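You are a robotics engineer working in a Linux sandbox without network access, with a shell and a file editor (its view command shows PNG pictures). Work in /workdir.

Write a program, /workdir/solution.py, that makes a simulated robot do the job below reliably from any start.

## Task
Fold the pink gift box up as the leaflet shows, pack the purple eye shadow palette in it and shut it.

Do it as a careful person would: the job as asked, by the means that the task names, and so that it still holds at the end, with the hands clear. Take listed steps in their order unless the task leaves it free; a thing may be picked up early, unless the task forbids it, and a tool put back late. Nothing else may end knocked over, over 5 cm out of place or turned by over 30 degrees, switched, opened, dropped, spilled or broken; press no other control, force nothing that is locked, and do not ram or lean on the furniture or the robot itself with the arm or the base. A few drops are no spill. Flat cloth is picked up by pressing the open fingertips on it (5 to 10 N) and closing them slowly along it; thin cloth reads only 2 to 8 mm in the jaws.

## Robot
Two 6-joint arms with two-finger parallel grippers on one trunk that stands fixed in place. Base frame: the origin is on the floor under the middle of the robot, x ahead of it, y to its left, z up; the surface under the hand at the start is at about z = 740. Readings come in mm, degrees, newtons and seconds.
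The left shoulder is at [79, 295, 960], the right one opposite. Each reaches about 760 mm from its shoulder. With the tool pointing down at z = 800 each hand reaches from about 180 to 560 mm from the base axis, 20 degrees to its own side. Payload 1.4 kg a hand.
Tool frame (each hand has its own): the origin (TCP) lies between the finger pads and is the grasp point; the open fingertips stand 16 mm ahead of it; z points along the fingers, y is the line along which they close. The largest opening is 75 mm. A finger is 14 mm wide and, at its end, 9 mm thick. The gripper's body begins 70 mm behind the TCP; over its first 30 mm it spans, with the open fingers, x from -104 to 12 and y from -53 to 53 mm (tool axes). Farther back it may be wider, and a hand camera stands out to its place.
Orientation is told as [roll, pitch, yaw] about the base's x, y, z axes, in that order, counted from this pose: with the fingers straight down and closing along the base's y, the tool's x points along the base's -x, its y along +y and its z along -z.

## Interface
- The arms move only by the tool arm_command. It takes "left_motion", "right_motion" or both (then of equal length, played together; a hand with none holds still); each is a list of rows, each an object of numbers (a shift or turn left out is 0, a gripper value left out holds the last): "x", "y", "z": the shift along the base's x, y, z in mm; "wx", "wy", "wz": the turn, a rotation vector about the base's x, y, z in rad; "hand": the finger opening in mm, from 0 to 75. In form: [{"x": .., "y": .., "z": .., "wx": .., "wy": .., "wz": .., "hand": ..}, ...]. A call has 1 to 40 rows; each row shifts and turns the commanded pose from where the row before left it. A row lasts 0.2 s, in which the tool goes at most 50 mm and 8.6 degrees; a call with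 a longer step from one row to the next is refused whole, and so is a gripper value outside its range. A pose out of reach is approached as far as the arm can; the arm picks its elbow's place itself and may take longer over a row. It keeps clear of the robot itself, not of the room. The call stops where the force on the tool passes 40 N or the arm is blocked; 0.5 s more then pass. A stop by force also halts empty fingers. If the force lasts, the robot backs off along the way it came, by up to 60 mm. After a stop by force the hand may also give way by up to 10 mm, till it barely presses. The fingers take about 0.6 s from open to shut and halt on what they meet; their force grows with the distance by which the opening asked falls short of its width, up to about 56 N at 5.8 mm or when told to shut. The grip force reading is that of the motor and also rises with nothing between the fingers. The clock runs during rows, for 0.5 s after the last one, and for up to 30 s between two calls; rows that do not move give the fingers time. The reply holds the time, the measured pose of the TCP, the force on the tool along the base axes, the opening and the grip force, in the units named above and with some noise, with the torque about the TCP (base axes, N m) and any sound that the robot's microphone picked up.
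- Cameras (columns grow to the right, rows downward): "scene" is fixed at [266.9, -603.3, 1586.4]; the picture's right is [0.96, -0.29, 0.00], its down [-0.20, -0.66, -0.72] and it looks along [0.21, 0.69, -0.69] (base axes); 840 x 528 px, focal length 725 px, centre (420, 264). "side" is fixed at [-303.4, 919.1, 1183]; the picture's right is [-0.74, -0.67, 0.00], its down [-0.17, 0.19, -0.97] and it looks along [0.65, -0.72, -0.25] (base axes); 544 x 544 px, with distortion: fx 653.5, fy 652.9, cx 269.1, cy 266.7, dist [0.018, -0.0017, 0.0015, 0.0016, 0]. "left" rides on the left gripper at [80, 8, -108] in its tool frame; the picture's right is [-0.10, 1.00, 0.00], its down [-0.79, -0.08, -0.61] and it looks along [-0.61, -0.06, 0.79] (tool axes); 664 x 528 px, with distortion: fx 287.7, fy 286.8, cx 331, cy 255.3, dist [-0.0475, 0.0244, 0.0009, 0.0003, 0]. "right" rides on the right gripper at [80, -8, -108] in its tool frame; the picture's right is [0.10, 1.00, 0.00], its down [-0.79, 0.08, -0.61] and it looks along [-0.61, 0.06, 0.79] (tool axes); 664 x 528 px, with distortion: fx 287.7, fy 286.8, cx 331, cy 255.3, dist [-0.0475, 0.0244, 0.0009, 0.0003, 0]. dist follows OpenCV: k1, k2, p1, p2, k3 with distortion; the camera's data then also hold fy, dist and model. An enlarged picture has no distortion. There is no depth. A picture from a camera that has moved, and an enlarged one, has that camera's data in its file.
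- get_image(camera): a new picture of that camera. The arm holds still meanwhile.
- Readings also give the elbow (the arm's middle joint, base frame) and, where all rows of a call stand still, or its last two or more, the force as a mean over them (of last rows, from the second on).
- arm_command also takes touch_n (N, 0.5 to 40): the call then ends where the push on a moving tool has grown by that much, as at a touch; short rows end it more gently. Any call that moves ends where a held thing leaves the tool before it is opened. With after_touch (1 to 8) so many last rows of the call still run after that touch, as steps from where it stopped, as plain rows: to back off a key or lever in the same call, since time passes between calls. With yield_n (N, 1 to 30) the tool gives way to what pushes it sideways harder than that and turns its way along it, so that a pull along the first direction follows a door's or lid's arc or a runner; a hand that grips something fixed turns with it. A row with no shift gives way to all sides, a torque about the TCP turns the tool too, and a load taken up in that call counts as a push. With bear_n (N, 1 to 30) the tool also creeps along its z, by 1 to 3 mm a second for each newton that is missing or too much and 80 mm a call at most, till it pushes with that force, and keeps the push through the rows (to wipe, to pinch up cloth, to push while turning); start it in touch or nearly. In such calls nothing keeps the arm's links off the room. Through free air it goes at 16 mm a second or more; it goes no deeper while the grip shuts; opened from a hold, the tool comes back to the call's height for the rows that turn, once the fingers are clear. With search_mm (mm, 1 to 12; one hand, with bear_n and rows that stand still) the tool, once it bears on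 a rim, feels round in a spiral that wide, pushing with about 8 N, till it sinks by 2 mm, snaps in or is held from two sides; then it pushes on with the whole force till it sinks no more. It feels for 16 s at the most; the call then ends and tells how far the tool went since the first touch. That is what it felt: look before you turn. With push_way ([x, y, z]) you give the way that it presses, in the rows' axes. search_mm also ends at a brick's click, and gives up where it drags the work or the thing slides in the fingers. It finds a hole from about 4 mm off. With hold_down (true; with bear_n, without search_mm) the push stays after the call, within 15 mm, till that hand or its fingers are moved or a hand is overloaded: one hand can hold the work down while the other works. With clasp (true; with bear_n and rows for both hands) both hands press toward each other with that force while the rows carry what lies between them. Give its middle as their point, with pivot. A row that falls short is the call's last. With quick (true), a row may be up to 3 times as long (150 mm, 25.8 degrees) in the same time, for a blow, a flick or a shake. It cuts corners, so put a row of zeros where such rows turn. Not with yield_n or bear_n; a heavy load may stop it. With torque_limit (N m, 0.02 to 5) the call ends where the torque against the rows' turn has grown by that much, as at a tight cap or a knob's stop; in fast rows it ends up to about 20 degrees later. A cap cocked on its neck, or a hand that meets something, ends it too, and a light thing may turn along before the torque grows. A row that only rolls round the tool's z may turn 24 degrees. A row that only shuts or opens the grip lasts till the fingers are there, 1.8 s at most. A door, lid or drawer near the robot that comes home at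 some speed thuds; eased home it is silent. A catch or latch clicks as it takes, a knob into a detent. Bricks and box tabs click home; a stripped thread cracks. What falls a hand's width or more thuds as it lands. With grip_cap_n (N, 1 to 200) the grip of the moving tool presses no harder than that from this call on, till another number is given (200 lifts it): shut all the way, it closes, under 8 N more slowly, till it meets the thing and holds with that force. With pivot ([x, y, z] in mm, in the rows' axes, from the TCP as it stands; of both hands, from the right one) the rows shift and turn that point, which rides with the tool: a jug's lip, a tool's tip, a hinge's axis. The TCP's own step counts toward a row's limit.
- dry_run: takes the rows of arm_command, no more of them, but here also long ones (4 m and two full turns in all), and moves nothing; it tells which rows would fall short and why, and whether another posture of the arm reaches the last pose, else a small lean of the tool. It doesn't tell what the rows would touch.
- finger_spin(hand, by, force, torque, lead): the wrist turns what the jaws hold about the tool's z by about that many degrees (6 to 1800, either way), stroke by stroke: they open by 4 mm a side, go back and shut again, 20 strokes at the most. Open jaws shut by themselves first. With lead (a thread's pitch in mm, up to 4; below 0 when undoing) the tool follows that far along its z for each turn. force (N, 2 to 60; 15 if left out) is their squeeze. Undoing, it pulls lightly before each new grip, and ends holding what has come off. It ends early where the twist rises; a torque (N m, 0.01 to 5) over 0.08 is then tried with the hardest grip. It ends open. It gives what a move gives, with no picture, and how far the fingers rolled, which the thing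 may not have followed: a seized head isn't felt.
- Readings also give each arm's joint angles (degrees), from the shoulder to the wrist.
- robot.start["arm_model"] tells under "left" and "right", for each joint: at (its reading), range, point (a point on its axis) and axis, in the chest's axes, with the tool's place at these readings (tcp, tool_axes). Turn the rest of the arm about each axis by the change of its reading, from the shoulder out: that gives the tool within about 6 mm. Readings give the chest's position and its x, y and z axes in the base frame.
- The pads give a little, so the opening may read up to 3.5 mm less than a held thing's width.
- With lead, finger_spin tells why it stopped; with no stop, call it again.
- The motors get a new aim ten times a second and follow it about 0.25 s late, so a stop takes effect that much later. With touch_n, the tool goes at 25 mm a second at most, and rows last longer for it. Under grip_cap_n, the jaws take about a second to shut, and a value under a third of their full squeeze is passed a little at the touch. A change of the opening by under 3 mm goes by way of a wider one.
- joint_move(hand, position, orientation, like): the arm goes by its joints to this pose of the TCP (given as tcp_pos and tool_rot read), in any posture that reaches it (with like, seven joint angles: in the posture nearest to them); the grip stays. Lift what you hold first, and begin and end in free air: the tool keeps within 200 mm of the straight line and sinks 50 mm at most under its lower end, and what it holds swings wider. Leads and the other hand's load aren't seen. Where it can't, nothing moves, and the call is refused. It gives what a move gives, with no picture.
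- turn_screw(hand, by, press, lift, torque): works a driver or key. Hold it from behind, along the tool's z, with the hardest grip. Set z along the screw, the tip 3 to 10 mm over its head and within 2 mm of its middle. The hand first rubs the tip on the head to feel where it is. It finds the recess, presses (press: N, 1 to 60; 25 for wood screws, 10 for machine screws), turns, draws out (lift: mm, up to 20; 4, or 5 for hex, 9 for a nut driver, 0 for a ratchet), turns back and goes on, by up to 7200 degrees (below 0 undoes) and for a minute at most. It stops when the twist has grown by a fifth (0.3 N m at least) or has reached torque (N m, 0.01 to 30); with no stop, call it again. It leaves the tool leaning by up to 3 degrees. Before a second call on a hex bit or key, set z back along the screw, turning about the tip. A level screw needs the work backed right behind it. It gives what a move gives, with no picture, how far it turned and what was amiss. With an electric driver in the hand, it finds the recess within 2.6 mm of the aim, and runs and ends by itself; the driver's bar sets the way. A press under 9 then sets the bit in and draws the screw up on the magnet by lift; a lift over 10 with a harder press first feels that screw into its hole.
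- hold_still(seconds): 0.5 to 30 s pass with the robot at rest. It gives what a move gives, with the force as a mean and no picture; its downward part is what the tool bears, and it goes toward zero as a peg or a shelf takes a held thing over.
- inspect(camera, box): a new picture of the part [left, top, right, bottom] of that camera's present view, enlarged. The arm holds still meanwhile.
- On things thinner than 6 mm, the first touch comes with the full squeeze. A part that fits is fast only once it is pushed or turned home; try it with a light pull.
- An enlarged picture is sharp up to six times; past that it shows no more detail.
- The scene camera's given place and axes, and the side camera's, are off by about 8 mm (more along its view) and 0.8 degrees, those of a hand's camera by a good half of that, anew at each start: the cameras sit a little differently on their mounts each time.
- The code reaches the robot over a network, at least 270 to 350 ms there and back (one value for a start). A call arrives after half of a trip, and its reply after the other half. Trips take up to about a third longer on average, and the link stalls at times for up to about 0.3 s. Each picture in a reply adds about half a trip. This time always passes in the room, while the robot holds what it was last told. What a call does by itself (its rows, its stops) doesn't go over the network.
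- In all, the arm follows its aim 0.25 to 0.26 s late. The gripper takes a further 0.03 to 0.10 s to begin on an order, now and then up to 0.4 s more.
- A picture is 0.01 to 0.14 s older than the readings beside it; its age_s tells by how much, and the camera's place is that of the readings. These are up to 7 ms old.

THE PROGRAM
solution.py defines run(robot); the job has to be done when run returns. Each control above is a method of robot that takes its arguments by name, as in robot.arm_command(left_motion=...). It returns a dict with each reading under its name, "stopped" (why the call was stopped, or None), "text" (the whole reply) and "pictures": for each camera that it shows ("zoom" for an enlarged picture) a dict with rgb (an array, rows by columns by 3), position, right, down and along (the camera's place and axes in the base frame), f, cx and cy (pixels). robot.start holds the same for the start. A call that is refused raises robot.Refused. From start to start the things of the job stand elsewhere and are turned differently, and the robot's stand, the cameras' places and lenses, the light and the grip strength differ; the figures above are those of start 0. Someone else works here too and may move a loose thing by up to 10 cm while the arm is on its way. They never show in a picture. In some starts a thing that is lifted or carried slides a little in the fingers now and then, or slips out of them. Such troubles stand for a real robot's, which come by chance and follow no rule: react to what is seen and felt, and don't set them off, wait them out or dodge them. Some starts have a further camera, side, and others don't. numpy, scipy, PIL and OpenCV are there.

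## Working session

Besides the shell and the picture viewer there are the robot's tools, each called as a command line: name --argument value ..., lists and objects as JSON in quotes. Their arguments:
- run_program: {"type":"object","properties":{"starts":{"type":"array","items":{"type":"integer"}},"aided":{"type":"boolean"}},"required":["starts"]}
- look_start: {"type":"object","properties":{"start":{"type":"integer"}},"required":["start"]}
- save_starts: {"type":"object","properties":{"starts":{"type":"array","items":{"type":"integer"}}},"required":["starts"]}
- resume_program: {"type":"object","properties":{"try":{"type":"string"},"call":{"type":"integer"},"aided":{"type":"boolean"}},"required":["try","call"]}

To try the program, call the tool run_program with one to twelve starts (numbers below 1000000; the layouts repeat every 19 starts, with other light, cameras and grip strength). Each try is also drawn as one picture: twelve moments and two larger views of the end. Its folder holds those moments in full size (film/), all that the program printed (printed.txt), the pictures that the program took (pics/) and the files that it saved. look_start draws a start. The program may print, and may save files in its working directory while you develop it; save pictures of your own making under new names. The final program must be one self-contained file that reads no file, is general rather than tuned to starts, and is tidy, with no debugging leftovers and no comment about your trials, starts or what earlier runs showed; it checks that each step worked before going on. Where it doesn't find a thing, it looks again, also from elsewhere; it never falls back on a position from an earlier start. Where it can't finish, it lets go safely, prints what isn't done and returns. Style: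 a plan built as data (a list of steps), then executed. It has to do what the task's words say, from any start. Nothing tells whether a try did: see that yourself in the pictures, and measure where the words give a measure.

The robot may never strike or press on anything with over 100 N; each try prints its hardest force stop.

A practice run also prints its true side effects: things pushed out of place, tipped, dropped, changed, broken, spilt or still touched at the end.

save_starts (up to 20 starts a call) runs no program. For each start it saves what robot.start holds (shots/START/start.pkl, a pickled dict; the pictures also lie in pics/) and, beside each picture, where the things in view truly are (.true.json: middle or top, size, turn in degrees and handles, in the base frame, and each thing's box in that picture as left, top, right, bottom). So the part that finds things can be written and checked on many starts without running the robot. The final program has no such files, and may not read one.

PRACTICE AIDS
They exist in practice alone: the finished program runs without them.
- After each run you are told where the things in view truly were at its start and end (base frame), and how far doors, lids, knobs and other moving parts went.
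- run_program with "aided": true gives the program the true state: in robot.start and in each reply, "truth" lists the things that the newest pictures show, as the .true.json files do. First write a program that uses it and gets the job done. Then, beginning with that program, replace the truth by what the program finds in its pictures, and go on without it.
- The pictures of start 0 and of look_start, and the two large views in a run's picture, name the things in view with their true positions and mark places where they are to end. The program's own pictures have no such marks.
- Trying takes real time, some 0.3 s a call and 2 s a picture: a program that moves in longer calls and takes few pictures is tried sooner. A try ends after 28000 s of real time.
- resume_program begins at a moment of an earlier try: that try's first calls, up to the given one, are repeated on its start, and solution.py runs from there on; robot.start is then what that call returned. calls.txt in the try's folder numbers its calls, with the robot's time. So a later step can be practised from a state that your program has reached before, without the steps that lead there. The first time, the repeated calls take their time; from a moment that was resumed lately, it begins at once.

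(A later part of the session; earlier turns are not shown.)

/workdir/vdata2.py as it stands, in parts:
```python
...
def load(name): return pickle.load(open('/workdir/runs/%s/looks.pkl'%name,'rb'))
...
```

run_program --starts '[108,103,114,116,117,118,119,120]' --aided true

```text
start 108: the program ran to its end; ended at 1424 s after 499 calls; force stops 3, the hardest at 40 N; side effects: none; picture: runs/054_start108/film.png
truly, at the start (base frame, mm): pink gift box middle [422.0, 172.0, 741.0], turned -52.0 degrees; purple eye shadow palette middle [438.0, -26.0, 749.0], turned 172.0 degrees; pink gift box inside top [424.0, 173.0, 743.0], turned -52.0 degrees; pink gift box left side middle [361.0, 249.0, 741.0], turned to -0.0 degrees (shut 90.0, open 0.0); folded lilac t-shirt middle [419.0, -334.0, 769.0], turned -89.0 degrees; pink gift box left back ear middle [422.0, 297.0, 741.0], turned to 0.0 degrees (shut 90.0, open 0.0); pink gift box left front ear middle [298.0, 199.0, 741.0], turned to -0.0 degrees (shut 90.0, open 0.0); folded lilac t-shirt middle [436.0, -329.0, 749.0], turned -91.0 degrees; pink gift box left lid wing middle [489.0, 336.0, 741.0], turned to 0.0 degrees (shut 90.0, open 0.0); pink gift box front wall middle [361.0, 124.0, 741.0], turned to -0.0 degrees (shut 90.0, open 0.0); pink gift box back wall middle [484.0, 221.0, 741.0], turned to -0.0 degrees (shut 90.0, open 0.0); pink gift box wall top middle [341.0, 108.0, 741.0], turned to -0.0 degrees (shut 90.0, open 0.0); pink gift box inner wall middle [322.0, 93.0, 741.0], turned to 0.0 degrees (shut 90.0, open 0.0); pink gift box lid middle [541.0, 266.0, 741.0], turned to -0.0 degrees (shut 90.0, open 0.0); pink gift box right side middle [483.0, 95.0,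 741.0], turned to -0.0 degrees (shut 90.0, open 0.0); pink gift box right back ear middle [544.0, 143.0, 741.0], turned to 0.0 degrees (shut 90.0, open 0.0)
truly, at the end (base frame, mm): pink gift box middle [382.0, 42.0, 741.0], turned -5.0 degrees; purple eye shadow palette middle [381.0, 42.0, 752.0], turned -8.0 degrees; pink gift box inside top [382.0, 43.0, 743.0], turned -5.0 degrees; folded lilac t-shirt middle [419.0, -334.0, 769.0], turned -89.0 degrees; folded lilac t-shirt middle [436.0, -329.0, 749.0], turned -91.0 degrees; pink gift box left back ear middle [335.0, 99.0, 763.0], turned to 89.4 degrees (shut 90.0, open 0.0); pink gift box back wall middle [387.0, 99.0, 763.0], turned to 87.2 degrees (shut 90.0, open 0.0); pink gift box wall top middle [378.0, -12.0, 785.0], turned to 90.3 degrees (shut 90.0, open 0.0); pink gift box right back ear middle [439.0, 90.0, 763.0], turned to 89.3 degrees (shut 90.0, open 0.0); pink gift box lid middle [383.0, 49.0, 783.0], turned to 94.4 degrees (shut 90.0, open 0.0); pink gift box front wall middle [377.0, -15.0, 763.0], turned to 89.3 degrees (shut 90.0, open 0.0); pink gift box left front ear middle [328.0, -7.0, 763.0], turned to 89.5 degrees (shut 90.0, open 0.0); pink gift box left lid wing middle [310.0, 53.0, 767.0], turned to 87.7 degrees (shut 90.0, open 0.0); pink gift box inner wall middle [378.0, -8.0, 763.0], turned to 88.8 degrees (shut 90.0, open 0.0); pink gift box lid flap middle [378.0, -4.0, 764.0], turned to 85.1 degrees (shut 90.0, open 0.0); pink gift box right front ear middle [427.0, -16.0, 763.0], turned to 89.5 degrees (shut 90.0, open 0.0)
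truly, parts that move: pink gift box left side turns from 90 (shut) to 0 (open) degrees: -0 at the start, -0 to 138.5 on the way, 89.5 at the end; pink gift box left back ear turns from 90 (shut) to 0 (open) degrees: 0 at the start, -8.5 to 155 on the way, 89.4 at the end; pink gift box left front ear turns from 90 (shut) to 0 (open) degrees: -0 at the start, -8.5 to 134.1 on the way, 89.5 at the end; pink gift box left lid wing turns from 90 (shut) to 0 (open) degrees: 0 at the start, 0 to 149 on the way, 87.7 at the end; pink gift box front wall turns from 90 (shut) to 0 (open) degrees: -0 at the start, -0.7 to 91.4 on the way, 89.3 at the end; pink gift box back wall turns from 90 (shut) to 0 (open) degrees: -0 at the start, -0.5 to 90.6 on the way, 87.2 at the end; pink gift box wall top turns from 90 (shut) to 0 (open) degrees: -0 at the start, -0.3 to 96.8 on the way, 90.3 at the end; pink gift box inner wall turns from 90 (shut) to 0 (open) degrees: 0 at the start, 0 to 109.3 on the way, 88.8 at the end
The box is folded, the palette is in it and the lid is shut.

start 103: the program ran to its end; ended at 1563 s after 558 calls; force stops 1, the hardest at 40 N; side effects: none; picture: runs/054_start103/film.png
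truly, at the start (base frame, mm): pink gift box middle [503.0, 232.0, 741.0], turned -117.0 degrees; purple eye shadow palette middle [589.0, -35.0, 749.0], turned 179.0 degrees; pink gift box inside top [505.0, 231.0, 743.0], turned -117.0 degrees; folded lilac t-shirt middle [519.0, -334.0, 769.0], turned -89.0 degrees; folded lilac t-shirt middle [536.0, -329.0, 749.0], turned -91.0 degrees; pink gift box right front ear middle [387.0, 180.0, 741.0], turned to -0.0 degrees (shut 90.0, open 0.0); pink gift box inner wall middle [389.0, 289.0, 741.0], turned to 0.0 degrees (shut 90.0, open 0.0); pink gift box wall top middle [411.0, 278.0, 741.0], turned to -0.0 degrees (shut 90.0, open 0.0); pink gift box front wall middle [433.0, 267.0, 741.0], turned to -0.0 degrees (shut 90.0, open 0.0); pink gift box right side middle [459.0, 144.0, 741.0], turned to -0.0 degrees (shut 90.0, open 0.0); pink gift box left front ear middle [475.0, 355.0, 741.0], turned to -0.0 degrees (shut 90.0, open 0.0); pink gift box left side middle [547.0, 319.0, 741.0], turned to -0.0 degrees (shut 90.0, open 0.0); pink gift box right back ear middle [528.0, 109.0, 741.0], turned to 0.0 degrees (shut 90.0, open 0.0); pink gift box back wall middle [573.0, 197.0, 741.0], turned to -0.0 degrees (shut 90.0, open 0.0); pink gift box left back ear middle [616.0, 284.0, 741.0], turned to 0.0 degrees (shut 90.0, open 0.0); pink gift box right lid wing middle [601.0, 84.0, 741.0], turned to 0.0 degrees (shut 90.0, open 0.0)
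truly, at the end (base frame, mm): pink gift box middle [376.0, 33.0, 741.0], turned -3.0 degrees; purple eye shadow palette middle [375.0, 32.0, 752.0], turned 178.0 degrees; pink gift box inside top [376.0, 35.0, 743.0], turned -3.0 degrees; folded lilac t-shirt middle [519.0, -334.0, 769.0], turned -89.0 degrees; pink gift box back wall middle [378.0, 91.0, 763.0], turned to 87.3 degrees (shut 90.0, open 0.0); pink gift box left back ear middle [326.0, 89.0, 763.0], turned to 89.4 degrees (shut 90.0, open 0.0); folded lilac t-shirt middle [536.0, -329.0, 749.0], turned -91.0 degrees; pink gift box right back ear middle [430.0, 84.0, 763.0], turned to 89.4 degrees (shut 90.0, open 0.0); pink gift box wall top middle [373.0, -20.0, 785.0], turned to 89.9 degrees (shut 90.0, open 0.0); pink gift box lid middle [376.0, 40.0, 781.0], turned to 96.1 degrees (shut 90.0, open 0.0); pink gift box front wall middle [373.0, -24.0, 763.0], turned to 89.3 degrees (shut 90.0, open 0.0); pink gift box left front ear middle [324.0, -18.0, 763.0], turned to 89.5 degrees (shut 90.0, open 0.0); pink gift box inner wall middle [374.0, -17.0, 763.0], turned to 89.2 degrees (shut 90.0, open 0.0); pink gift box left lid wing middle [306.0, 42.0, 766.0], turned to 95.2 degrees (shut 90.0, open 0.0); pink gift box lid flap middle [374.0, -12.0, 761.0], turned to 83.3 degrees (shut 90.0, open 0.0); pink gift box right front ear middle [423.0, -23.0, 763.0], turned to 89.5 degrees (shut 90.0, open 0.0)
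truly, parts that move: pink gift box right front ear turns from 90 (shut) to 0 (open) degrees: -0 at the start, -6.9 to 131.7 on the way, 89.5 at the end; pink gift box inner wall turns from 90 (shut) to 0 (open) degrees: 0 at the start, 0 to 108.7 on the way, 89.2 at the end; pink gift box wall top turns from 90 (shut) to 0 (open) degrees: -0 at the start, -0.2 to 97.1 on the way, 89.9 at the end; pink gift box front wall turns from 90 (shut) to 0 (open) degrees: -0 at the start, -0.8 to 91.4 on the way, 89.3 at the end; pink gift box right side turns from 90 (shut) to 0 (open) degrees: -0 at the start, -0 to 137.7 on the way, 89.9 at the end; pink gift box left front ear turns from 90 (shut) to 0 (open) degrees: -0 at the start, -7.2 to 133.6 on the way, 89.5 at the end; pink gift box left side turns from 90 (shut) to 0 (open) degrees: -0 at the start, -0 to 137.8 on the way, 89.9 at the end; pink gift box right back ear turns from 90 (shut) to 0 (open) degrees: 0 at the start, -6.8 to 152.6 on the way, 89.4 at the end
The box is folded, the palette is in it and the lid is shut.

start 114: the program ran to its end; ended at 1361 s after 537 calls; force stops 1, the hardest at 40 N; side effects: none; picture: runs/054_start114/film.png
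truly, at the start (base frame, mm): pink gift box middle [512.0, 181.0, 741.0], turned 116.0 degrees; purple eye shadow palette middle [484.0, -55.0, 749.0], turned 96.0 degrees; pink gift box inside top [511.0, 180.0, 743.0], turned 116.0 degrees; pink gift box right lid wing middle [336.0, 191.0, 741.0], turned to 0.0 degrees (shut 90.0, open 0.0); pink gift box right back ear middle [399.0, 235.0, 741.0], turned to 0.0 degrees (shut 90.0, open 0.0); pink gift box lid middle [377.0, 114.0, 741.0], turned to -0.0 degrees (shut 90.0, open 0.0); pink gift box back wall middle [442.0, 146.0, 741.0], turned to -0.0 degrees (shut 90.0, open 0.0); pink gift box lid flap middle [315.0, 84.0, 741.0], turned to 0.0 degrees (shut 90.0, open 0.0); pink gift box right side middle [469.0, 269.0, 741.0], turned to -0.0 degrees (shut 90.0, open 0.0); folded lilac t-shirt middle [469.0, -334.0, 769.0], turned -89.0 degrees; pink gift box left lid wing middle [413.0, 35.0, 741.0], turned to 0.0 degrees (shut 90.0, open 0.0); folded lilac t-shirt middle [486.0, -329.0, 749.0], turned -91.0 degrees; pink gift box left back ear middle [486.0, 59.0, 741.0], turned to 0.0 degrees (shut 90.0, open 0.0); pink gift box right front ear middle [541.0, 305.0, 741.0], turned to -0.0 degrees (shut 90.0, open 0.0); pink gift box left side middle [556.0, 93.0, 741.0], turned to -0.0 degrees (shut 90.0, open 0.0); pink gift box front wall middle [582.0, 216.0, 741.0], turned to -0.0 degrees (shut 90.0, open 0.0)
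truly, at the end (base frame, mm): pink gift box middle [383.0, 63.0, 742.0], turned -2.0 degrees; purple eye shadow palette middle [527.0, -81.0, 749.0], turned 60.0 degrees; pink gift box inside top [383.0, 64.0, 743.0], turned -2.0 degrees; pink gift box lid flap middle [391.0, 282.0, 742.0], turned to 0.1 degrees (shut 90.0, open 0.0); pink gift box left lid wing middle [301.0, 219.0, 742.0], turned to 0.4 degrees (shut 90.0, open 0.0); pink gift box lid middle [388.0, 214.0, 741.0], turned to -0.0 degrees (shut 90.0, open 0.0); folded lilac t-shirt middle [469.0, -334.0, 769.0], turned -89.0 degrees; folded lilac t-shirt middle [486.0, -329.0, 749.0], turned -91.0 degrees; pink gift box right lid wing middle [476.0, 213.0, 742.0], turned to 0.4 degrees (shut 90.0, open 0.0); pink gift box left back ear middle [332.0, 118.0, 763.0], turned to 90.3 degrees (shut 90.0, open 0.0); pink gift box back wall middle [386.0, 141.0, 742.0], turned to -0.0 degrees (shut 90.0, open 0.0); pink gift box right back ear middle [437.0, 116.0, 763.0], turned to 84.3 degrees (shut 90.0, open 0.0); pink gift box left side middle [306.0, 65.0, 763.0], turned to 89.2 degrees (shut 90.0, open 0.0); pink gift box wall top middle [381.0, 9.0, 784.0], turned to 90.7 degrees (shut 90.0, open 0.0); pink gift box front wall middle [381.0, 6.0, 763.0], turned to 89.3 degrees (shut 90.0, open 0.0); pink gift box right side middle [460.0, 60.0, 763.0], turned to 89.2 degrees (shut 90.0, open 0.0)
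truly, parts that move: pink gift box right lid wing turns from 90 (shut) to 0 (open) degrees: 0 at the start, 0 to 0.6 on the way, 0.4 at the end; pink gift box right back ear turns from 90 (shut) to 0 (open) degrees: 0 at the start, -7.9 to 152.2 on the way, 84.3 at the end; pink gift box lid turns from 90 (shut) to 0 (open) degrees: -0 at the start, -0.2 to 1.7 on the way, -0 at the end; pink gift box back wall turns from 90 (shut) to 0 (open) degrees: -0 at the start, -1.3 to 0.9 on the way, -0 at the end; pink gift box lid flap turns from 90 (shut) to 0 (open) degrees: 0 at the start, 0 to 0.1 on the way, 0.1 at the end; pink gift box right side turns from 90 (shut) to 0 (open) degrees: -0 at the start, -0 to 139.4 on the way, 89.2 at the end; pink gift box left lid wing turns from 90 (shut) to 0 (open) degrees: 0 at the start, 0 to 0.5 on the way, 0.4 at the end; pink gift box left back ear turns from 90 (shut) to 0 (open) degrees: 0 at the start, -6.1 to 154.6 on the way, 90.3 at the end
raise the front wall: a move was stopped
Stopped, because it did not work in 14 tries. Not done: roll the front wall over the ears and click it home; crease the left wing; crease the right wing; crease the flap; raise the back wall; stand the back wall up; pack the palette; shut the lid.

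start 116: the program ran to its end; ended at 1558 s after 546 calls; force stops 1, the hardest at 40 N; side effects: none; picture: runs/054_start116/film.png
truly, at the start (base frame, mm): pink gift box middle [491.0, 48.0, 741.0], turned -30.0 degrees; purple eye shadow palette middle [400.0, -135.0, 749.0], turned -95.0 degrees; pink gift box inside top [492.0, 50.0, 743.0], turned -30.0 degrees; pink gift box left side middle [406.0, 98.0, 741.0], turned to -0.0 degrees (shut 90.0, open 0.0); pink gift box left back ear middle [446.0, 165.0, 741.0], turned to 0.0 degrees (shut 90.0, open 0.0); pink gift box inner wall middle [426.0, -62.0, 741.0], turned to 0.0 degrees (shut 90.0, open 0.0); pink gift box left front ear middle [366.0, 29.0, 741.0], turned to -0.0 degrees (shut 90.0, open 0.0); pink gift box left lid wing middle [493.0, 225.0, 741.0], turned to 0.0 degrees (shut 90.0, open 0.0); pink gift box wall top middle [438.0, -41.0, 741.0], turned to -0.0 degrees (shut 90.0, open 0.0); pink gift box front wall middle [451.0, -19.0, 741.0], turned to -0.0 degrees (shut 90.0, open 0.0); pink gift box back wall middle [530.0, 116.0, 741.0], turned to -0.0 degrees (shut 90.0, open 0.0); pink gift box right front ear middle [534.0, -71.0, 741.0], turned to -0.0 degrees (shut 90.0, open 0.0); pink gift box lid middle [567.0, 179.0, 741.0], turned to -0.0 degrees (shut 90.0, open 0.0); folded lilac t-shirt middle [469.0, -384.0, 769.0], turned -89.0 degrees; folded lilac t-shirt middle [486.0, -379.0, 749.0], turned -91.0 degrees; pink gift box lid flap middle [602.0, 238.0, 741.0], turned to 0.0 degrees (shut 90.0, open 0.0)
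truly, at the end (base frame, mm): pink gift box middle [380.0, 23.0, 741.0], turned 1.0 degrees; purple eye shadow palette middle [376.0, 24.0, 752.0], turned -179.0 degrees; pink gift box inside top [380.0, 24.0, 743.0], turned 1.0 degrees; folded lilac t-shirt middle [469.0, -384.0, 769.0], turned -89.0 degrees; folded lilac t-shirt middle [486.0, -379.0, 749.0], turned -91.0 degrees; pink gift box wall top middle [381.0, -31.0, 785.0], turned to 90.0 degrees (shut 90.0, open 0.0); pink gift box left front ear middle [331.0, -32.0, 763.0], turned to 89.5 degrees (shut 90.0, open 0.0); pink gift box front wall middle [381.0, -34.0, 763.0], turned to 89.3 degrees (shut 90.0, open 0.0); pink gift box lid flap middle [381.0, -23.0, 771.0], turned to 87.9 degrees (shut 90.0, open 0.0); pink gift box inner wall middle [381.0, -27.0, 763.0], turned to 89.0 degrees (shut 90.0, open 0.0); pink gift box right front ear middle [431.0, -30.0, 763.0], turned to 89.5 degrees (shut 90.0, open 0.0); pink gift box back wall middle [378.0, 80.0, 763.0], turned to 86.9 degrees (shut 90.0, open 0.0); pink gift box left back ear middle [326.0, 75.0, 763.0], turned to 89.3 degrees (shut 90.0, open 0.0); pink gift box right back ear middle [431.0, 77.0, 763.0], turned to 89.3 degrees (shut 90.0, open 0.0); pink gift box lid middle [380.0, 30.0, 786.0], turned to 91.3 degrees (shut 90.0, open 0.0); pink gift box left lid wing middle [308.0, 25.0, 771.0], turned to 90.2 degrees (shut 90.0, open 0.0)
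truly, parts that move: pink gift box left side turns from 90 (shut) to 0 (open) degrees: -0 at the start, -0 to 138.2 on the way, 89.1 at the end; pink gift box left back ear turns from 90 (shut) to 0 (open) degrees: 0 at the start, -8 to 154 on the way, 89.3 at the end; pink gift box inner wall turns from 90 (shut) to 0 (open) degrees: 0 at the start, 0 to 107.9 on the way, 89 at the end; pink gift box left front ear turns from 90 (shut) to 0 (open) degrees: -0 at the start, -8 to 132.8 on the way, 89.5 at the end; pink gift box left lid wing turns from 90 (shut) to 0 (open) degrees: 0 at the start, 0 to 154.6 on the way, 90.2 at the end; pink gift box wall top turns from 90 (shut) to 0 (open) degrees: -0 at the start, -0.3 to 97.5 on the way, 90 at the end; pink gift box front wall turns from 90 (shut) to 0 (open) degrees: -0 at the start, -1 to 90.6 on the way, 89.3 at the end; pink gift box back wall turns from 90 (shut) to 0 (open) degrees: -0 at the start, -0.8 to 90.6 on the way, 86.9 at the end
lift the inner wall: the fingers missed the edge
crease the left wing: the fingers missed the edge
shut the lid: practice abort
The box is folded, the palette is in it and the lid is shut.

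start 117: the program ran to its end; ended at 1380 s after 487 calls; force stops 2, the hardest at 40 N; side effects: none; picture: runs/054_start117/film.png
truly, at the start (base frame, mm): pink gift box middle [273.0, 123.0, 741.0], turned -31.0 degrees; purple eye shadow palette middle [321.0, -181.0, 749.0], turned 144.0 degrees; pink gift box inside top [274.0, 125.0, 743.0], turned -31.0 degrees; pink gift box right front ear middle [315.0, 4.0, 741.0], turned to -0.0 degrees (shut 90.0, open 0.0); pink gift box lid middle [351.0, 253.0, 741.0], turned to -0.0 degrees (shut 90.0, open 0.0); pink gift box back wall middle [313.0, 190.0, 741.0], turned to -0.0 degrees (shut 90.0, open 0.0); pink gift box inner wall middle [207.0, 14.0, 741.0], turned to 0.0 degrees (shut 90.0, open 0.0); pink gift box left lid wing middle [277.0, 300.0, 741.0], turned to 0.0 degrees (shut 90.0, open 0.0); pink gift box wall top middle [219.0, 35.0, 741.0], turned to -0.0 degrees (shut 90.0, open 0.0); pink gift box left back ear middle [229.0, 240.0, 741.0], turned to 0.0 degrees (shut 90.0, open 0.0); pink gift box front wall middle [232.0, 56.0, 741.0], turned to -0.0 degrees (shut 90.0, open 0.0); pink gift box lid flap middle [386.0, 311.0, 741.0], turned to 0.0 degrees (shut 90.0, open 0.0); pink gift box right lid wing middle [427.0, 209.0, 741.0], turned to 0.0 degrees (shut 90.0, open 0.0); pink gift box right back ear middle [397.0, 139.0, 741.0], turned to 0.0 degrees (shut 90.0, open 0.0); pink gift box right side middle [357.0, 72.0, 741.0], turned to -0.0 degrees (shut 90.0, open 0.0); pink gift box left side middle [189.0, 174.0, 741.0], turned to -0.0 degrees (shut 90.0, open 0.0)
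truly, at the end (base frame, mm): pink gift box middle [370.0, -9.0, 741.0], turned -3.0 degrees; purple eye shadow palette middle [375.0, -8.0, 752.0], turned 0.0 degrees; pink gift box inside top [370.0, -8.0, 743.0], turned -3.0 degrees; folded lilac t-shirt middle [369.0, -434.0, 769.0], turned -89.0 degrees; pink gift box wall top middle [367.0, -63.0, 785.0], turned to 85.4 degrees (shut 90.0, open 0.0); lilac t-shirt middle [448.0, 548.0, 788.0]; folded lilac t-shirt middle [386.0, -429.0, 749.0], turned -91.0 degrees; white washing basket middle [425.0, 540.0, 785.0], turned 180.0 degrees; pink gift box front wall middle [367.0, -66.0, 763.0], turned to 89.3 degrees (shut 90.0, open 0.0); pink gift box left front ear middle [317.0, -60.0, 763.0], turned to 89.5 degrees (shut 90.0, open 0.0); pink gift box lid flap middle [368.0, -55.0, 768.0], turned to 86.8 degrees (shut 90.0, open 0.0); pink gift box inner wall middle [367.0, -59.0, 764.0], turned to 93.6 degrees (shut 90.0, open 0.0); pink gift box right front ear middle [417.0, -66.0, 763.0], turned to 89.5 degrees (shut 90.0, open 0.0); pink gift box lid middle [371.0, -2.0, 785.0], turned to 92.6 degrees (shut 90.0, open 0.0); pink gift box left lid wing middle [298.0, -1.0, 769.0], turned to 89.3 degrees (shut 90.0, open 0.0); pink gift box left side middle [293.0, -5.0, 763.0], turned to 89.0 degrees (shut 90.0, open 0.0)
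truly, parts that move: pink gift box right front ear turns from 90 (shut) to 0 (open) degrees: -0 at the start, -5.9 to 132.9 on the way, 89.5 at the end; pink gift box lid turns from 90 (shut) to 0 (open) degrees: -0 at the start, -0.3 to 92.6 on the way, 92.6 at the end; pink gift box back wall turns from 90 (shut) to 0 (open) degrees: -0 at the start, -2.7 to 90.6 on the way, 87 at the end; pink gift box inner wall turns from 90 (shut) to 0 (open) degrees: 0 at the start, -0.1 to 109.4 on the way, 93.6 at the end; pink gift box left lid wing turns from 90 (shut) to 0 (open) degrees: 0 at the start, 0 to 152.9 on the way, 89.3 at the end; pink gift box wall top turns from 90 (shut) to 0 (open) degrees: -0 at the start, -0.3 to 97.3 on the way, 85.4 at the end; pink gift box left back ear turns from 90 (shut) to 0 (open) degrees: 0 at the start, -7.9 to 155 on the way, 89.3 at the end; pink gift box front wall turns from 90 (shut) to 0 (open) degrees: -0 at the start, -1 to 91.2 on the way, 89.3 at the end
shut the lid: practice abort
The box is folded, the palette is in it and the lid is shut.

start 118: the program ran to its end; ended at 1465 s after 504 calls; force stops 4, the hardest at 40 N; side effects: none; picture: runs/054_start118/film.png
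truly, at the start (base frame, mm): pink gift box middle [513.0, 2.0, 741.0], turned 29.0 degrees; purple eye shadow palette middle [430.0, -174.0, 749.0], turned 120.0 degrees; pink gift box inside top [512.0, 4.0, 743.0], turned 29.0 degrees; pink gift box left lid wing middle [362.0, 95.0, 741.0], turned to 0.0 degrees (shut 90.0, open 0.0); pink gift box lid flap middle [406.0, 195.0, 741.0], turned to 0.0 degrees (shut 90.0, open 0.0); pink gift box lid middle [439.0, 135.0, 741.0], turned to -0.0 degrees (shut 90.0, open 0.0); pink gift box left back ear middle [389.0, 23.0, 741.0], turned to 0.0 degrees (shut 90.0, open 0.0); pink gift box left side middle [427.0, -45.0, 741.0], turned to -0.0 degrees (shut 90.0, open 0.0); pink gift box left front ear middle [466.0, -115.0, 741.0], turned to -0.0 degrees (shut 90.0, open 0.0); pink gift box back wall middle [475.0, 71.0, 741.0], turned to -0.0 degrees (shut 90.0, open 0.0); pink gift box right lid wing middle [515.0, 179.0, 741.0], turned to 0.0 degrees (shut 90.0, open 0.0); pink gift box right back ear middle [561.0, 117.0, 741.0], turned to 0.0 degrees (shut 90.0, open 0.0); pink gift box front wall middle [550.0, -66.0, 741.0], turned to -0.0 degrees (shut 90.0, open 0.0); pink gift box wall top middle [562.0, -88.0, 741.0], turned to -0.0 degrees (shut 90.0, open 0.0); pink gift box inner wall middle [574.0, -110.0, 741.0], turned to 0.0 degrees (shut 90.0, open 0.0); pink gift box right side middle [598.0, 50.0, 741.0], turned to -0.0 degrees (shut 90.0, open 0.0)
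truly, at the end (base frame, mm): pink gift box middle [380.0, 28.0, 741.0], turned 1.0 degrees; purple eye shadow palette middle [376.0, 27.0, 752.0], turned 0.0 degrees; pink gift box inside top [380.0, 29.0, 743.0], turned 1.0 degrees; lilac t-shirt middle [548.0, 498.0, 788.0]; white washing basket middle [525.0, 490.0, 785.0], turned 180.0 degrees; pink gift box wall top middle [381.0, -26.0, 785.0], turned to 90.2 degrees (shut 90.0, open 0.0); pink gift box back wall middle [379.0, 85.0, 763.0], turned to 87.0 degrees (shut 90.0, open 0.0); pink gift box left back ear middle [326.0, 80.0, 763.0], turned to 89.3 degrees (shut 90.0, open 0.0); pink gift box left front ear middle [331.0, -27.0, 763.0], turned to 89.5 degrees (shut 90.0, open 0.0); pink gift box right back ear middle [431.0, 82.0, 763.0], turned to 89.3 degrees (shut 90.0, open 0.0); pink gift box front wall middle [381.0, -29.0, 763.0], turned to 89.3 degrees (shut 90.0, open 0.0); pink gift box lid flap middle [381.0, -18.0, 769.0], turned to 87.2 degrees (shut 90.0, open 0.0); pink gift box inner wall middle [381.0, -22.0, 763.0], turned to 88.8 degrees (shut 90.0, open 0.0); folded lilac t-shirt middle [469.0, -484.0, 769.0], turned -89.0 degrees; pink gift box right front ear middle [431.0, -25.0, 763.0], turned to 89.5 degrees (shut 90.0, open 0.0); pink gift box lid middle [380.0, 35.0, 785.0], turned to 92.1 degrees (shut 90.0, open 0.0)
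truly, parts that move: pink gift box left lid wing turns from 90 (shut) to 0 (open) degrees: 0 at the start, 0 to 158.3 on the way, 92.3 at the end; pink gift box lid flap turns from 90 (shut) to 0 (open) degrees: 0 at the start, 0 to 143.3 on the way, 87.2 at the end; pink gift box lid turns from 90 (shut) to 0 (open) degrees: -0 at the start, -0.5 to 92.2 on the way, 92.1 at the end; pink gift box left back ear turns from 90 (shut) to 0 (open) degrees: 0 at the start, -8.2 to 154.7 on the way, 89.3 at the end; pink gift box left side turns from 90 (shut) to 0 (open) degrees: -0 at the start, -0 to 138.3 on the way, 89.1 at the end; pink gift box left front ear turns from 90 (shut) to 0 (open) degrees: -0 at the start, -8.2 to 134.4 on the way, 89.5 at the end; pink gift box back wall turns from 90 (shut) to 0 (open) degrees: -0 at the start, -0.8 to 90.6 on the way, 87 at the end; pink gift box right lid wing turns from 90 (shut) to 0 (open) degrees: 0 at the start, 0 to 155.5 on the way, 90.4 at the end
shut the lid: practice abort
The box is folded, the palette is in it and the lid is shut.

start 119: the program ran to its end; ended at 1484 s after 520 calls; force stops 1, the hardest at 40 N; side effects: none; picture: runs/054_start119/film.png
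truly, at the start (base frame, mm): pink gift box middle [384.0, 36.0, 741.0], turned 40.0 degrees; purple eye shadow palette middle [224.0, -192.0, 749.0], turned 172.0 degrees; pink gift box inside top [383.0, 37.0, 743.0], turned 40.0 degrees; pink gift box left front ear middle [360.0, -89.0, 741.0], turned to -0.0 degrees (shut 90.0, open 0.0); pink gift box left lid wing middle [219.0, 98.0, 741.0], turned to 0.0 degrees (shut 90.0, open 0.0); pink gift box left back ear middle [259.0, 33.0, 741.0], turned to 0.0 degrees (shut 90.0, open 0.0); pink gift box lid middle [288.0, 152.0, 741.0], turned to -0.0 degrees (shut 90.0, open 0.0); pink gift box back wall middle [334.0, 96.0, 741.0], turned to -0.0 degrees (shut 90.0, open 0.0); folded lilac t-shirt middle [369.0, -434.0, 769.0], turned -89.0 degrees; folded lilac t-shirt middle [386.0, -429.0, 749.0], turned -91.0 degrees; pink gift box lid flap middle [244.0, 205.0, 741.0], turned to 0.0 degrees (shut 90.0, open 0.0); pink gift box left side middle [309.0, -27.0, 741.0], turned to -0.0 degrees (shut 90.0, open 0.0); pink gift box inner wall middle [466.0, -62.0, 741.0], turned to 0.0 degrees (shut 90.0, open 0.0); pink gift box wall top middle [450.0, -44.0, 741.0], turned to -0.0 degrees (shut 90.0, open 0.0); pink gift box right lid wing middle [353.0, 210.0, 741.0], turned to 0.0 degrees (shut 90.0, open 0.0); pink gift box front wall middle [434.0, -24.0, 741.0], turned to -0.0 degrees (shut 90.0, open 0.0)
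truly, at the end (base frame, mm): pink gift box middle [384.0, 52.0, 741.0], turned -1.0 degrees; purple eye shadow palette middle [384.0, 47.0, 752.0], turned 177.0 degrees; pink gift box inside top [384.0, 54.0, 743.0], turned -1.0 degrees; folded lilac t-shirt middle [369.0, -434.0, 769.0], turned -89.0 degrees; lilac t-shirt middle [448.0, 548.0, 788.0]; white washing basket middle [425.0, 540.0, 785.0], turned 180.0 degrees; folded lilac t-shirt middle [386.0, -429.0, 749.0], turned -91.0 degrees; pink gift box back wall middle [385.0, 110.0, 763.0], turned to 87.3 degrees (shut 90.0, open 0.0); pink gift box left back ear middle [333.0, 106.0, 763.0], turned to 89.4 degrees (shut 90.0, open 0.0); pink gift box right back ear middle [437.0, 105.0, 763.0], turned to 89.4 degrees (shut 90.0, open 0.0); pink gift box lid middle [384.0, 59.0, 781.0], turned to 96.2 degrees (shut 90.0, open 0.0); pink gift box wall top middle [383.0, -1.0, 785.0], turned to 89.8 degrees (shut 90.0, open 0.0); pink gift box left lid wing middle [312.0, 59.0, 766.0], turned to 89.6 degrees (shut 90.0, open 0.0); pink gift box left side middle [308.0, 53.0, 763.0], turned to 89.9 degrees (shut 90.0, open 0.0); pink gift box left front ear middle [334.0, 0.0, 763.0], turned to 89.5 degrees (shut 90.0, open 0.0); pink gift box front wall middle [383.0, -5.0, 763.0], turned to 89.3 degrees (shut 90.0, open 0.0)
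truly, parts that move: pink gift box left front ear turns from 90 (shut) to 0 (open) degrees: -0 at the start, -6 to 133.5 on the way, 89.5 at the end; pink gift box left lid wing turns from 90 (shut) to 0 (open) degrees: 0 at the start, 0 to 152.5 on the way, 89.6 at the end; pink gift box left back ear turns from 90 (shut) to 0 (open) degrees: 0 at the start, -6 to 154.6 on the way, 89.4 at the end; pink gift box lid turns from 90 (shut) to 0 (open) degrees: -0 at the start, -0.3 to 96.4 on the way, 96.2 at the end; pink gift box back wall turns from 90 (shut) to 0 (open) degrees: -0 at the start, -0.9 to 90.6 on the way, 87.3 at the end; pink gift box lid flap turns from 90 (shut) to 0 (open) degrees: 0 at the start, 0 to 141.5 on the way, 83.2 at the end; pink gift box left side turns from 90 (shut) to 0 (open) degrees: -0 at the start, -0 to 137.3 on the way, 89.9 at the end; pink gift box inner wall turns from 90 (shut) to 0 (open) degrees: 0 at the start, 0 to 108.2 on the way, 89.3 at the end
shut the lid: practice abort
The box is folded, the palette is in it and the lid is shut.

start 120: the program ran to its end; ended at 1545 s after 547 calls; force stops 1, the hardest at 40 N; side effects: none; picture: runs/054_start120/film.png
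truly, at the start (base frame, mm): pink gift box middle [334.0, 159.0, 741.0], turned -1.0 degrees; purple eye shadow palette middle [238.0, -63.0, 749.0], turned -179.0 degrees; pink gift box inside top [334.0, 161.0, 743.0], turned -1.0 degrees; pink gift box lid middle [335.0, 310.0, 741.0], turned to -0.0 degrees (shut 90.0, open 0.0); pink gift box right lid wing middle [423.0, 312.0, 741.0], turned to 0.0 degrees (shut 90.0, open 0.0); pink gift box inner wall middle [332.0, 32.0, 741.0], turned to 0.0 degrees (shut 90.0, open 0.0); pink gift box back wall middle [335.0, 237.0, 741.0], turned to -0.0 degrees (shut 90.0, open 0.0); pink gift box wall top middle [332.0, 56.0, 741.0], turned to -0.0 degrees (shut 90.0, open 0.0); pink gift box lid flap middle [336.0, 379.0, 741.0], turned to 0.0 degrees (shut 90.0, open 0.0); pink gift box left front ear middle [235.0, 80.0, 741.0], turned to -0.0 degrees (shut 90.0, open 0.0); pink gift box right back ear middle [432.0, 236.0, 741.0], turned to 0.0 degrees (shut 90.0, open 0.0); pink gift box front wall middle [333.0, 81.0, 741.0], turned to -0.0 degrees (shut 90.0, open 0.0); pink gift box left lid wing middle [248.0, 314.0, 741.0], turned to 0.0 degrees (shut 90.0, open 0.0); pink gift box left back ear middle [237.0, 238.0, 741.0], turned to 0.0 degrees (shut 90.0, open 0.0); pink gift box right side middle [432.0, 158.0, 741.0], turned to -0.0 degrees (shut 90.0, open 0.0); pink gift box left side middle [235.0, 160.0, 741.0], turned to -0.0 degrees (shut 90.0, open 0.0)
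truly, at the end (base frame, mm): pink gift box middle [392.0, 35.0, 741.0], turned -5.0 degrees; purple eye shadow palette middle [389.0, 35.0, 752.0], turned -5.0 degrees; pink gift box inside top [392.0, 36.0, 743.0], turned -5.0 degrees; folded lilac t-shirt middle [369.0, -384.0, 769.0], turned -89.0 degrees; folded lilac t-shirt middle [386.0, -379.0, 749.0], turned -91.0 degrees; pink gift box left back ear middle [345.0, 93.0, 763.0], turned to 89.4 degrees (shut 90.0, open 0.0); pink gift box back wall middle [397.0, 92.0, 763.0], turned to 87.3 degrees (shut 90.0, open 0.0); pink gift box wall top middle [387.0, -19.0, 785.0], turned to 88.0 degrees (shut 90.0, open 0.0); lilac t-shirt middle [448.0, 598.0, 788.0]; white washing basket middle [425.0, 590.0, 785.0], turned 180.0 degrees; pink gift box right back ear middle [449.0, 83.0, 763.0], turned to 89.4 degrees (shut 90.0, open 0.0); pink gift box front wall middle [387.0, -22.0, 763.0], turned to 89.3 degrees (shut 90.0, open 0.0); pink gift box left front ear middle [338.0, -14.0, 763.0], turned to 89.5 degrees (shut 90.0, open 0.0); pink gift box inner wall middle [388.0, -15.0, 764.0], turned to 91.0 degrees (shut 90.0, open 0.0); pink gift box lid middle [393.0, 42.0, 781.0], turned to 96.1 degrees (shut 90.0, open 0.0); pink gift box lid flap middle [388.0, -10.0, 761.0], turned to 83.4 degrees (shut 90.0, open 0.0)
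truly, parts that move: pink gift box lid turns from 90 (shut) to 0 (open) degrees: -0 at the start, -0.2 to 96.1 on the way, 96.1 at the end; pink gift box right lid wing turns from 90 (shut) to 0 (open) degrees: 0 at the start, 0 to 160 on the way, 94.6 at the end; pink gift box inner wall turns from 90 (shut) to 0 (open) degrees: 0 at the start, -0.1 to 109.9 on the way, 91 at the end; pink gift box back wall turns from 90 (shut) to 0 (open) degrees: -0 at the start, -1.2 to 90.6 on the way, 87.3 at the end; pink gift box wall top turns from 90 (shut) to 0 (open) degrees: -0 at the start, -0.3 to 99.8 on the way, 88 at the end; pink gift box lid flap turns from 90 (shut) to 0 (open) degrees: 0 at the start, 0 to 135 on the way, 83.4 at the end; pink gift box left front ear turns from 90 (shut) to 0 (open) degrees: -0 at the start, -9.9 to 132.8 on the way, 89.5 at the end; pink gift box right back ear turns from 90 (shut) to 0 (open) degrees: 0 at the start, -7.8 to 153.1 on the way, 89.4 at the end
fold the left side up: a move was stopped
The box is folded, the palette is in it and the lid is shut.
```

```bash
cd /workdir; grep -A42 -m1 "step roll the front" runs/054_start114/say.txt | cut -c1-170; python - <<'E'
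import pickle
L=pickle.load(open('/workdir/runs/054_start114/log.pkl','rb'))
for k,(n,r,a) in L.items():
    if r.get('heard'): print(k,n,r['heard'],a.get('top'),a.get('inner'),a.get('front'))
E
```

```text
346 step roll the front wall over the ears and click it home
   352 curl [-10.   0.  43.] tilt -52 F [-5.  0. -1.] w 40.0 g 1 inner=16.8 fL=95.7 fR=97.7 sL=77.9 sR=76.7 top=55.2 front=84.2
   353 curl [-17.   2.  41.] tilt -17 F [ -0.   0. -13.] w 33.7 g 2 inner=29.0 fL=101.4 fR=106.9 sL=85.4 sR=85.7 top=65.8 front=91.0
   356 curl [-3. -4.  3.] tilt 2 F [-0.  0. -5.] w 30.7 g 3 inner=54.6 fL=89.5 fR=89.5 sL=90.0 sR=90.0 top=97.6 front=88.6
   357 clinch [-7. -3.  5.] tilt 1 F [0. 0. 0.] w 23.6 g 2 inner=81.5 top=80.1 front=88.2
   358 clinch [-7. -1.  4.] tilt 1 F [0. 0. 0.] w 16.3 g 0 inner=107.0 top=70.5 front=89.6
   359 clinch [-4. -1.  5.] tilt -0 F [0. 0. 0.] w 9.2 g 5 inner=101.5 top=78.8 front=89.6
   360 clinch [-4.  0.  6.] tilt -0 F [0. 0. 0.] w 8.9 g 24 inner=101.6 top=78.8 front=89.6
   361 clinch [-5.  2.  9.] tilt -0 F [ 0.  0. -1.] w 10.3 g 0 inner=99.4 top=80.2 front=89.5
   362 clinch [-5.  2.  8.] tilt -0 F [ 0.  0. -1.] w 9.2 g 24 inner=100.2 top=80.3 front=89.6
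   363 clinch [-5.  1.  7.] tilt -0 F [ 0.  0. -0.] w 9.4 g 4 inner=98.9 top=81.2 front=89.5
   364 clinch [-5.  0.  7.] tilt -0 F [ 0. -0. -0.] w 12.6 g 0 inner=97.8 top=81.1 front=89.4
   FIT 370 t=983 q 0.98 [375.  54.  -4.] err [2.7 1.7 0.9] front 87/89, inner 90/98, fearR 82/90
370 step roll the front wall over the ears and click it home
   375 press [-9.  3. 45.] tilt -1 F [  1.   0. -23.] w 0.2 g 42 inner=89.1 top=89.9 front=89.5
   FIT 380 t=1011 q 0.98 [374.  54.  -4.] err [2.3 1.4 0.9] front 88/89, inner 91/89
380 step roll the front wall over the ears and click it home
   383 clinch [-5. -2.  3.] tilt 1 F [-0.  0.  0.] w 19.7 g 0 inner=88.8 top=90.2 front=89.3
   384 clinch [-6.  0.  7.] tilt 0 F [-0.  0. -1.] w 12.7 g 0 inner=88.8 top=90.2 front=89.3
   385 clinch [-5.  1.  7.] tilt -0 F [0. 0. 0.] w 9.5 g 4 inner=90.0 top=90.2 front=89.4
   386 clinch [-4.  1.  7.] tilt 0 F [0. 0. 0.] w 8.9 g 24 inner=90.4 top=90.2 front=89.4
   387 clinch [-5.  1.  8.] tilt -0 F [ 0.  0. -0.] w 8.9 g 26 inner=91.5 top=89.1 front=89.6
   388 clinch [-5.  1.  8.] tilt -0 F [ 0.  0. -0.] w 8.6 g 38 inner=91.9 top=88.8 front=89.5
   389 clinch [-5.  1.  8.] tilt -0 F [ 0.  0. -0.] w 8.9 g 27 inner=92.2 top=88.4 front=89.5
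   390 clinch [-8.  2. 10.] tilt -0 F [ 0. -0. -1.] w 12.7 g 0 inner=91.6 top=87.4 front=89.3
   FIT 395 t=1045 q 0.98 [375.  57.  -4.] err [2.4 1.4 0.3] front 88/89, inner 91/92
395 step roll the front wall over the ears and click it home
   400 press [-8.  3. 45.] tilt -0 F [  0.   0. -24.] w 0.0 g 43 inner=88.7 top=90.4 front=89.4
   FIT 405 t=1069 q 0.98 [375.  56.  -4.] err [2.4 1.  0.3] front 88/89, inner 91/89
405 step roll the front wall over the ears and click it home
   411 clinch [-6. -1.  3.] tilt 1 F [-0.  0.  1.] w 19.7 g 0 inner=88.6 top=90.4 front=89.3
   412 clinch [-6.  1.  6.] tilt 0 F [0. 0. 0.] w 12.9 g 0 inner=88.7 top=90.4 front=89.3
   413 clinch [-5.  1.  6.] tilt -0 F [0. 0. 1.] w 9.6 g 4 inner=89.8 top=90.5 front=89.4
   414 clinch [-4.  0.  6.] tilt -0 F [0. 0. 0.] w 9.0 g 24 inner=90.2 top=90.5 front=89.4
   415 clinch [-4.  1.  8.] tilt -0 F [-0.  0. -0.] w 9.3 g 4 inner=91.0 top=89.2 front=89.4
   416 clinch [-4.  1.  6.] tilt -0 F [0. 0. 1.] w 8.8 g 24 inner=91.4 top=89.3 front=89.6
   417 clinch [-4.  1.  7.] tilt -0 F [0. 0. 0.] w 9.3 g 6 inner=91.8 top=88.8 front=89.4
   418 clinch [-7.  1.  9.] tilt -0 F [ 0. -0. -0.] w 13.2 g 0 inner=91.0 top=88.0 front=89.3
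   FIT 423 t=1106 q 0.98 [377.  58.  -3.] err [2.5 0.6 0.8] front 89/89, inner 91/91
423 step roll the front wall over the ears and click it home
   428 press [-8.  4. 45.] tilt -0 F [  1.   0. -24.] w 0.0 g 39 inner=88.4 top=90.7 front=89.4
   FIT 433 t=1130 q 0.99 [376.  58.  -3.] err [1.6 0.6 0.7] front 89/89, inner 91/88
433 step roll the front wall over the ears and click it home
```

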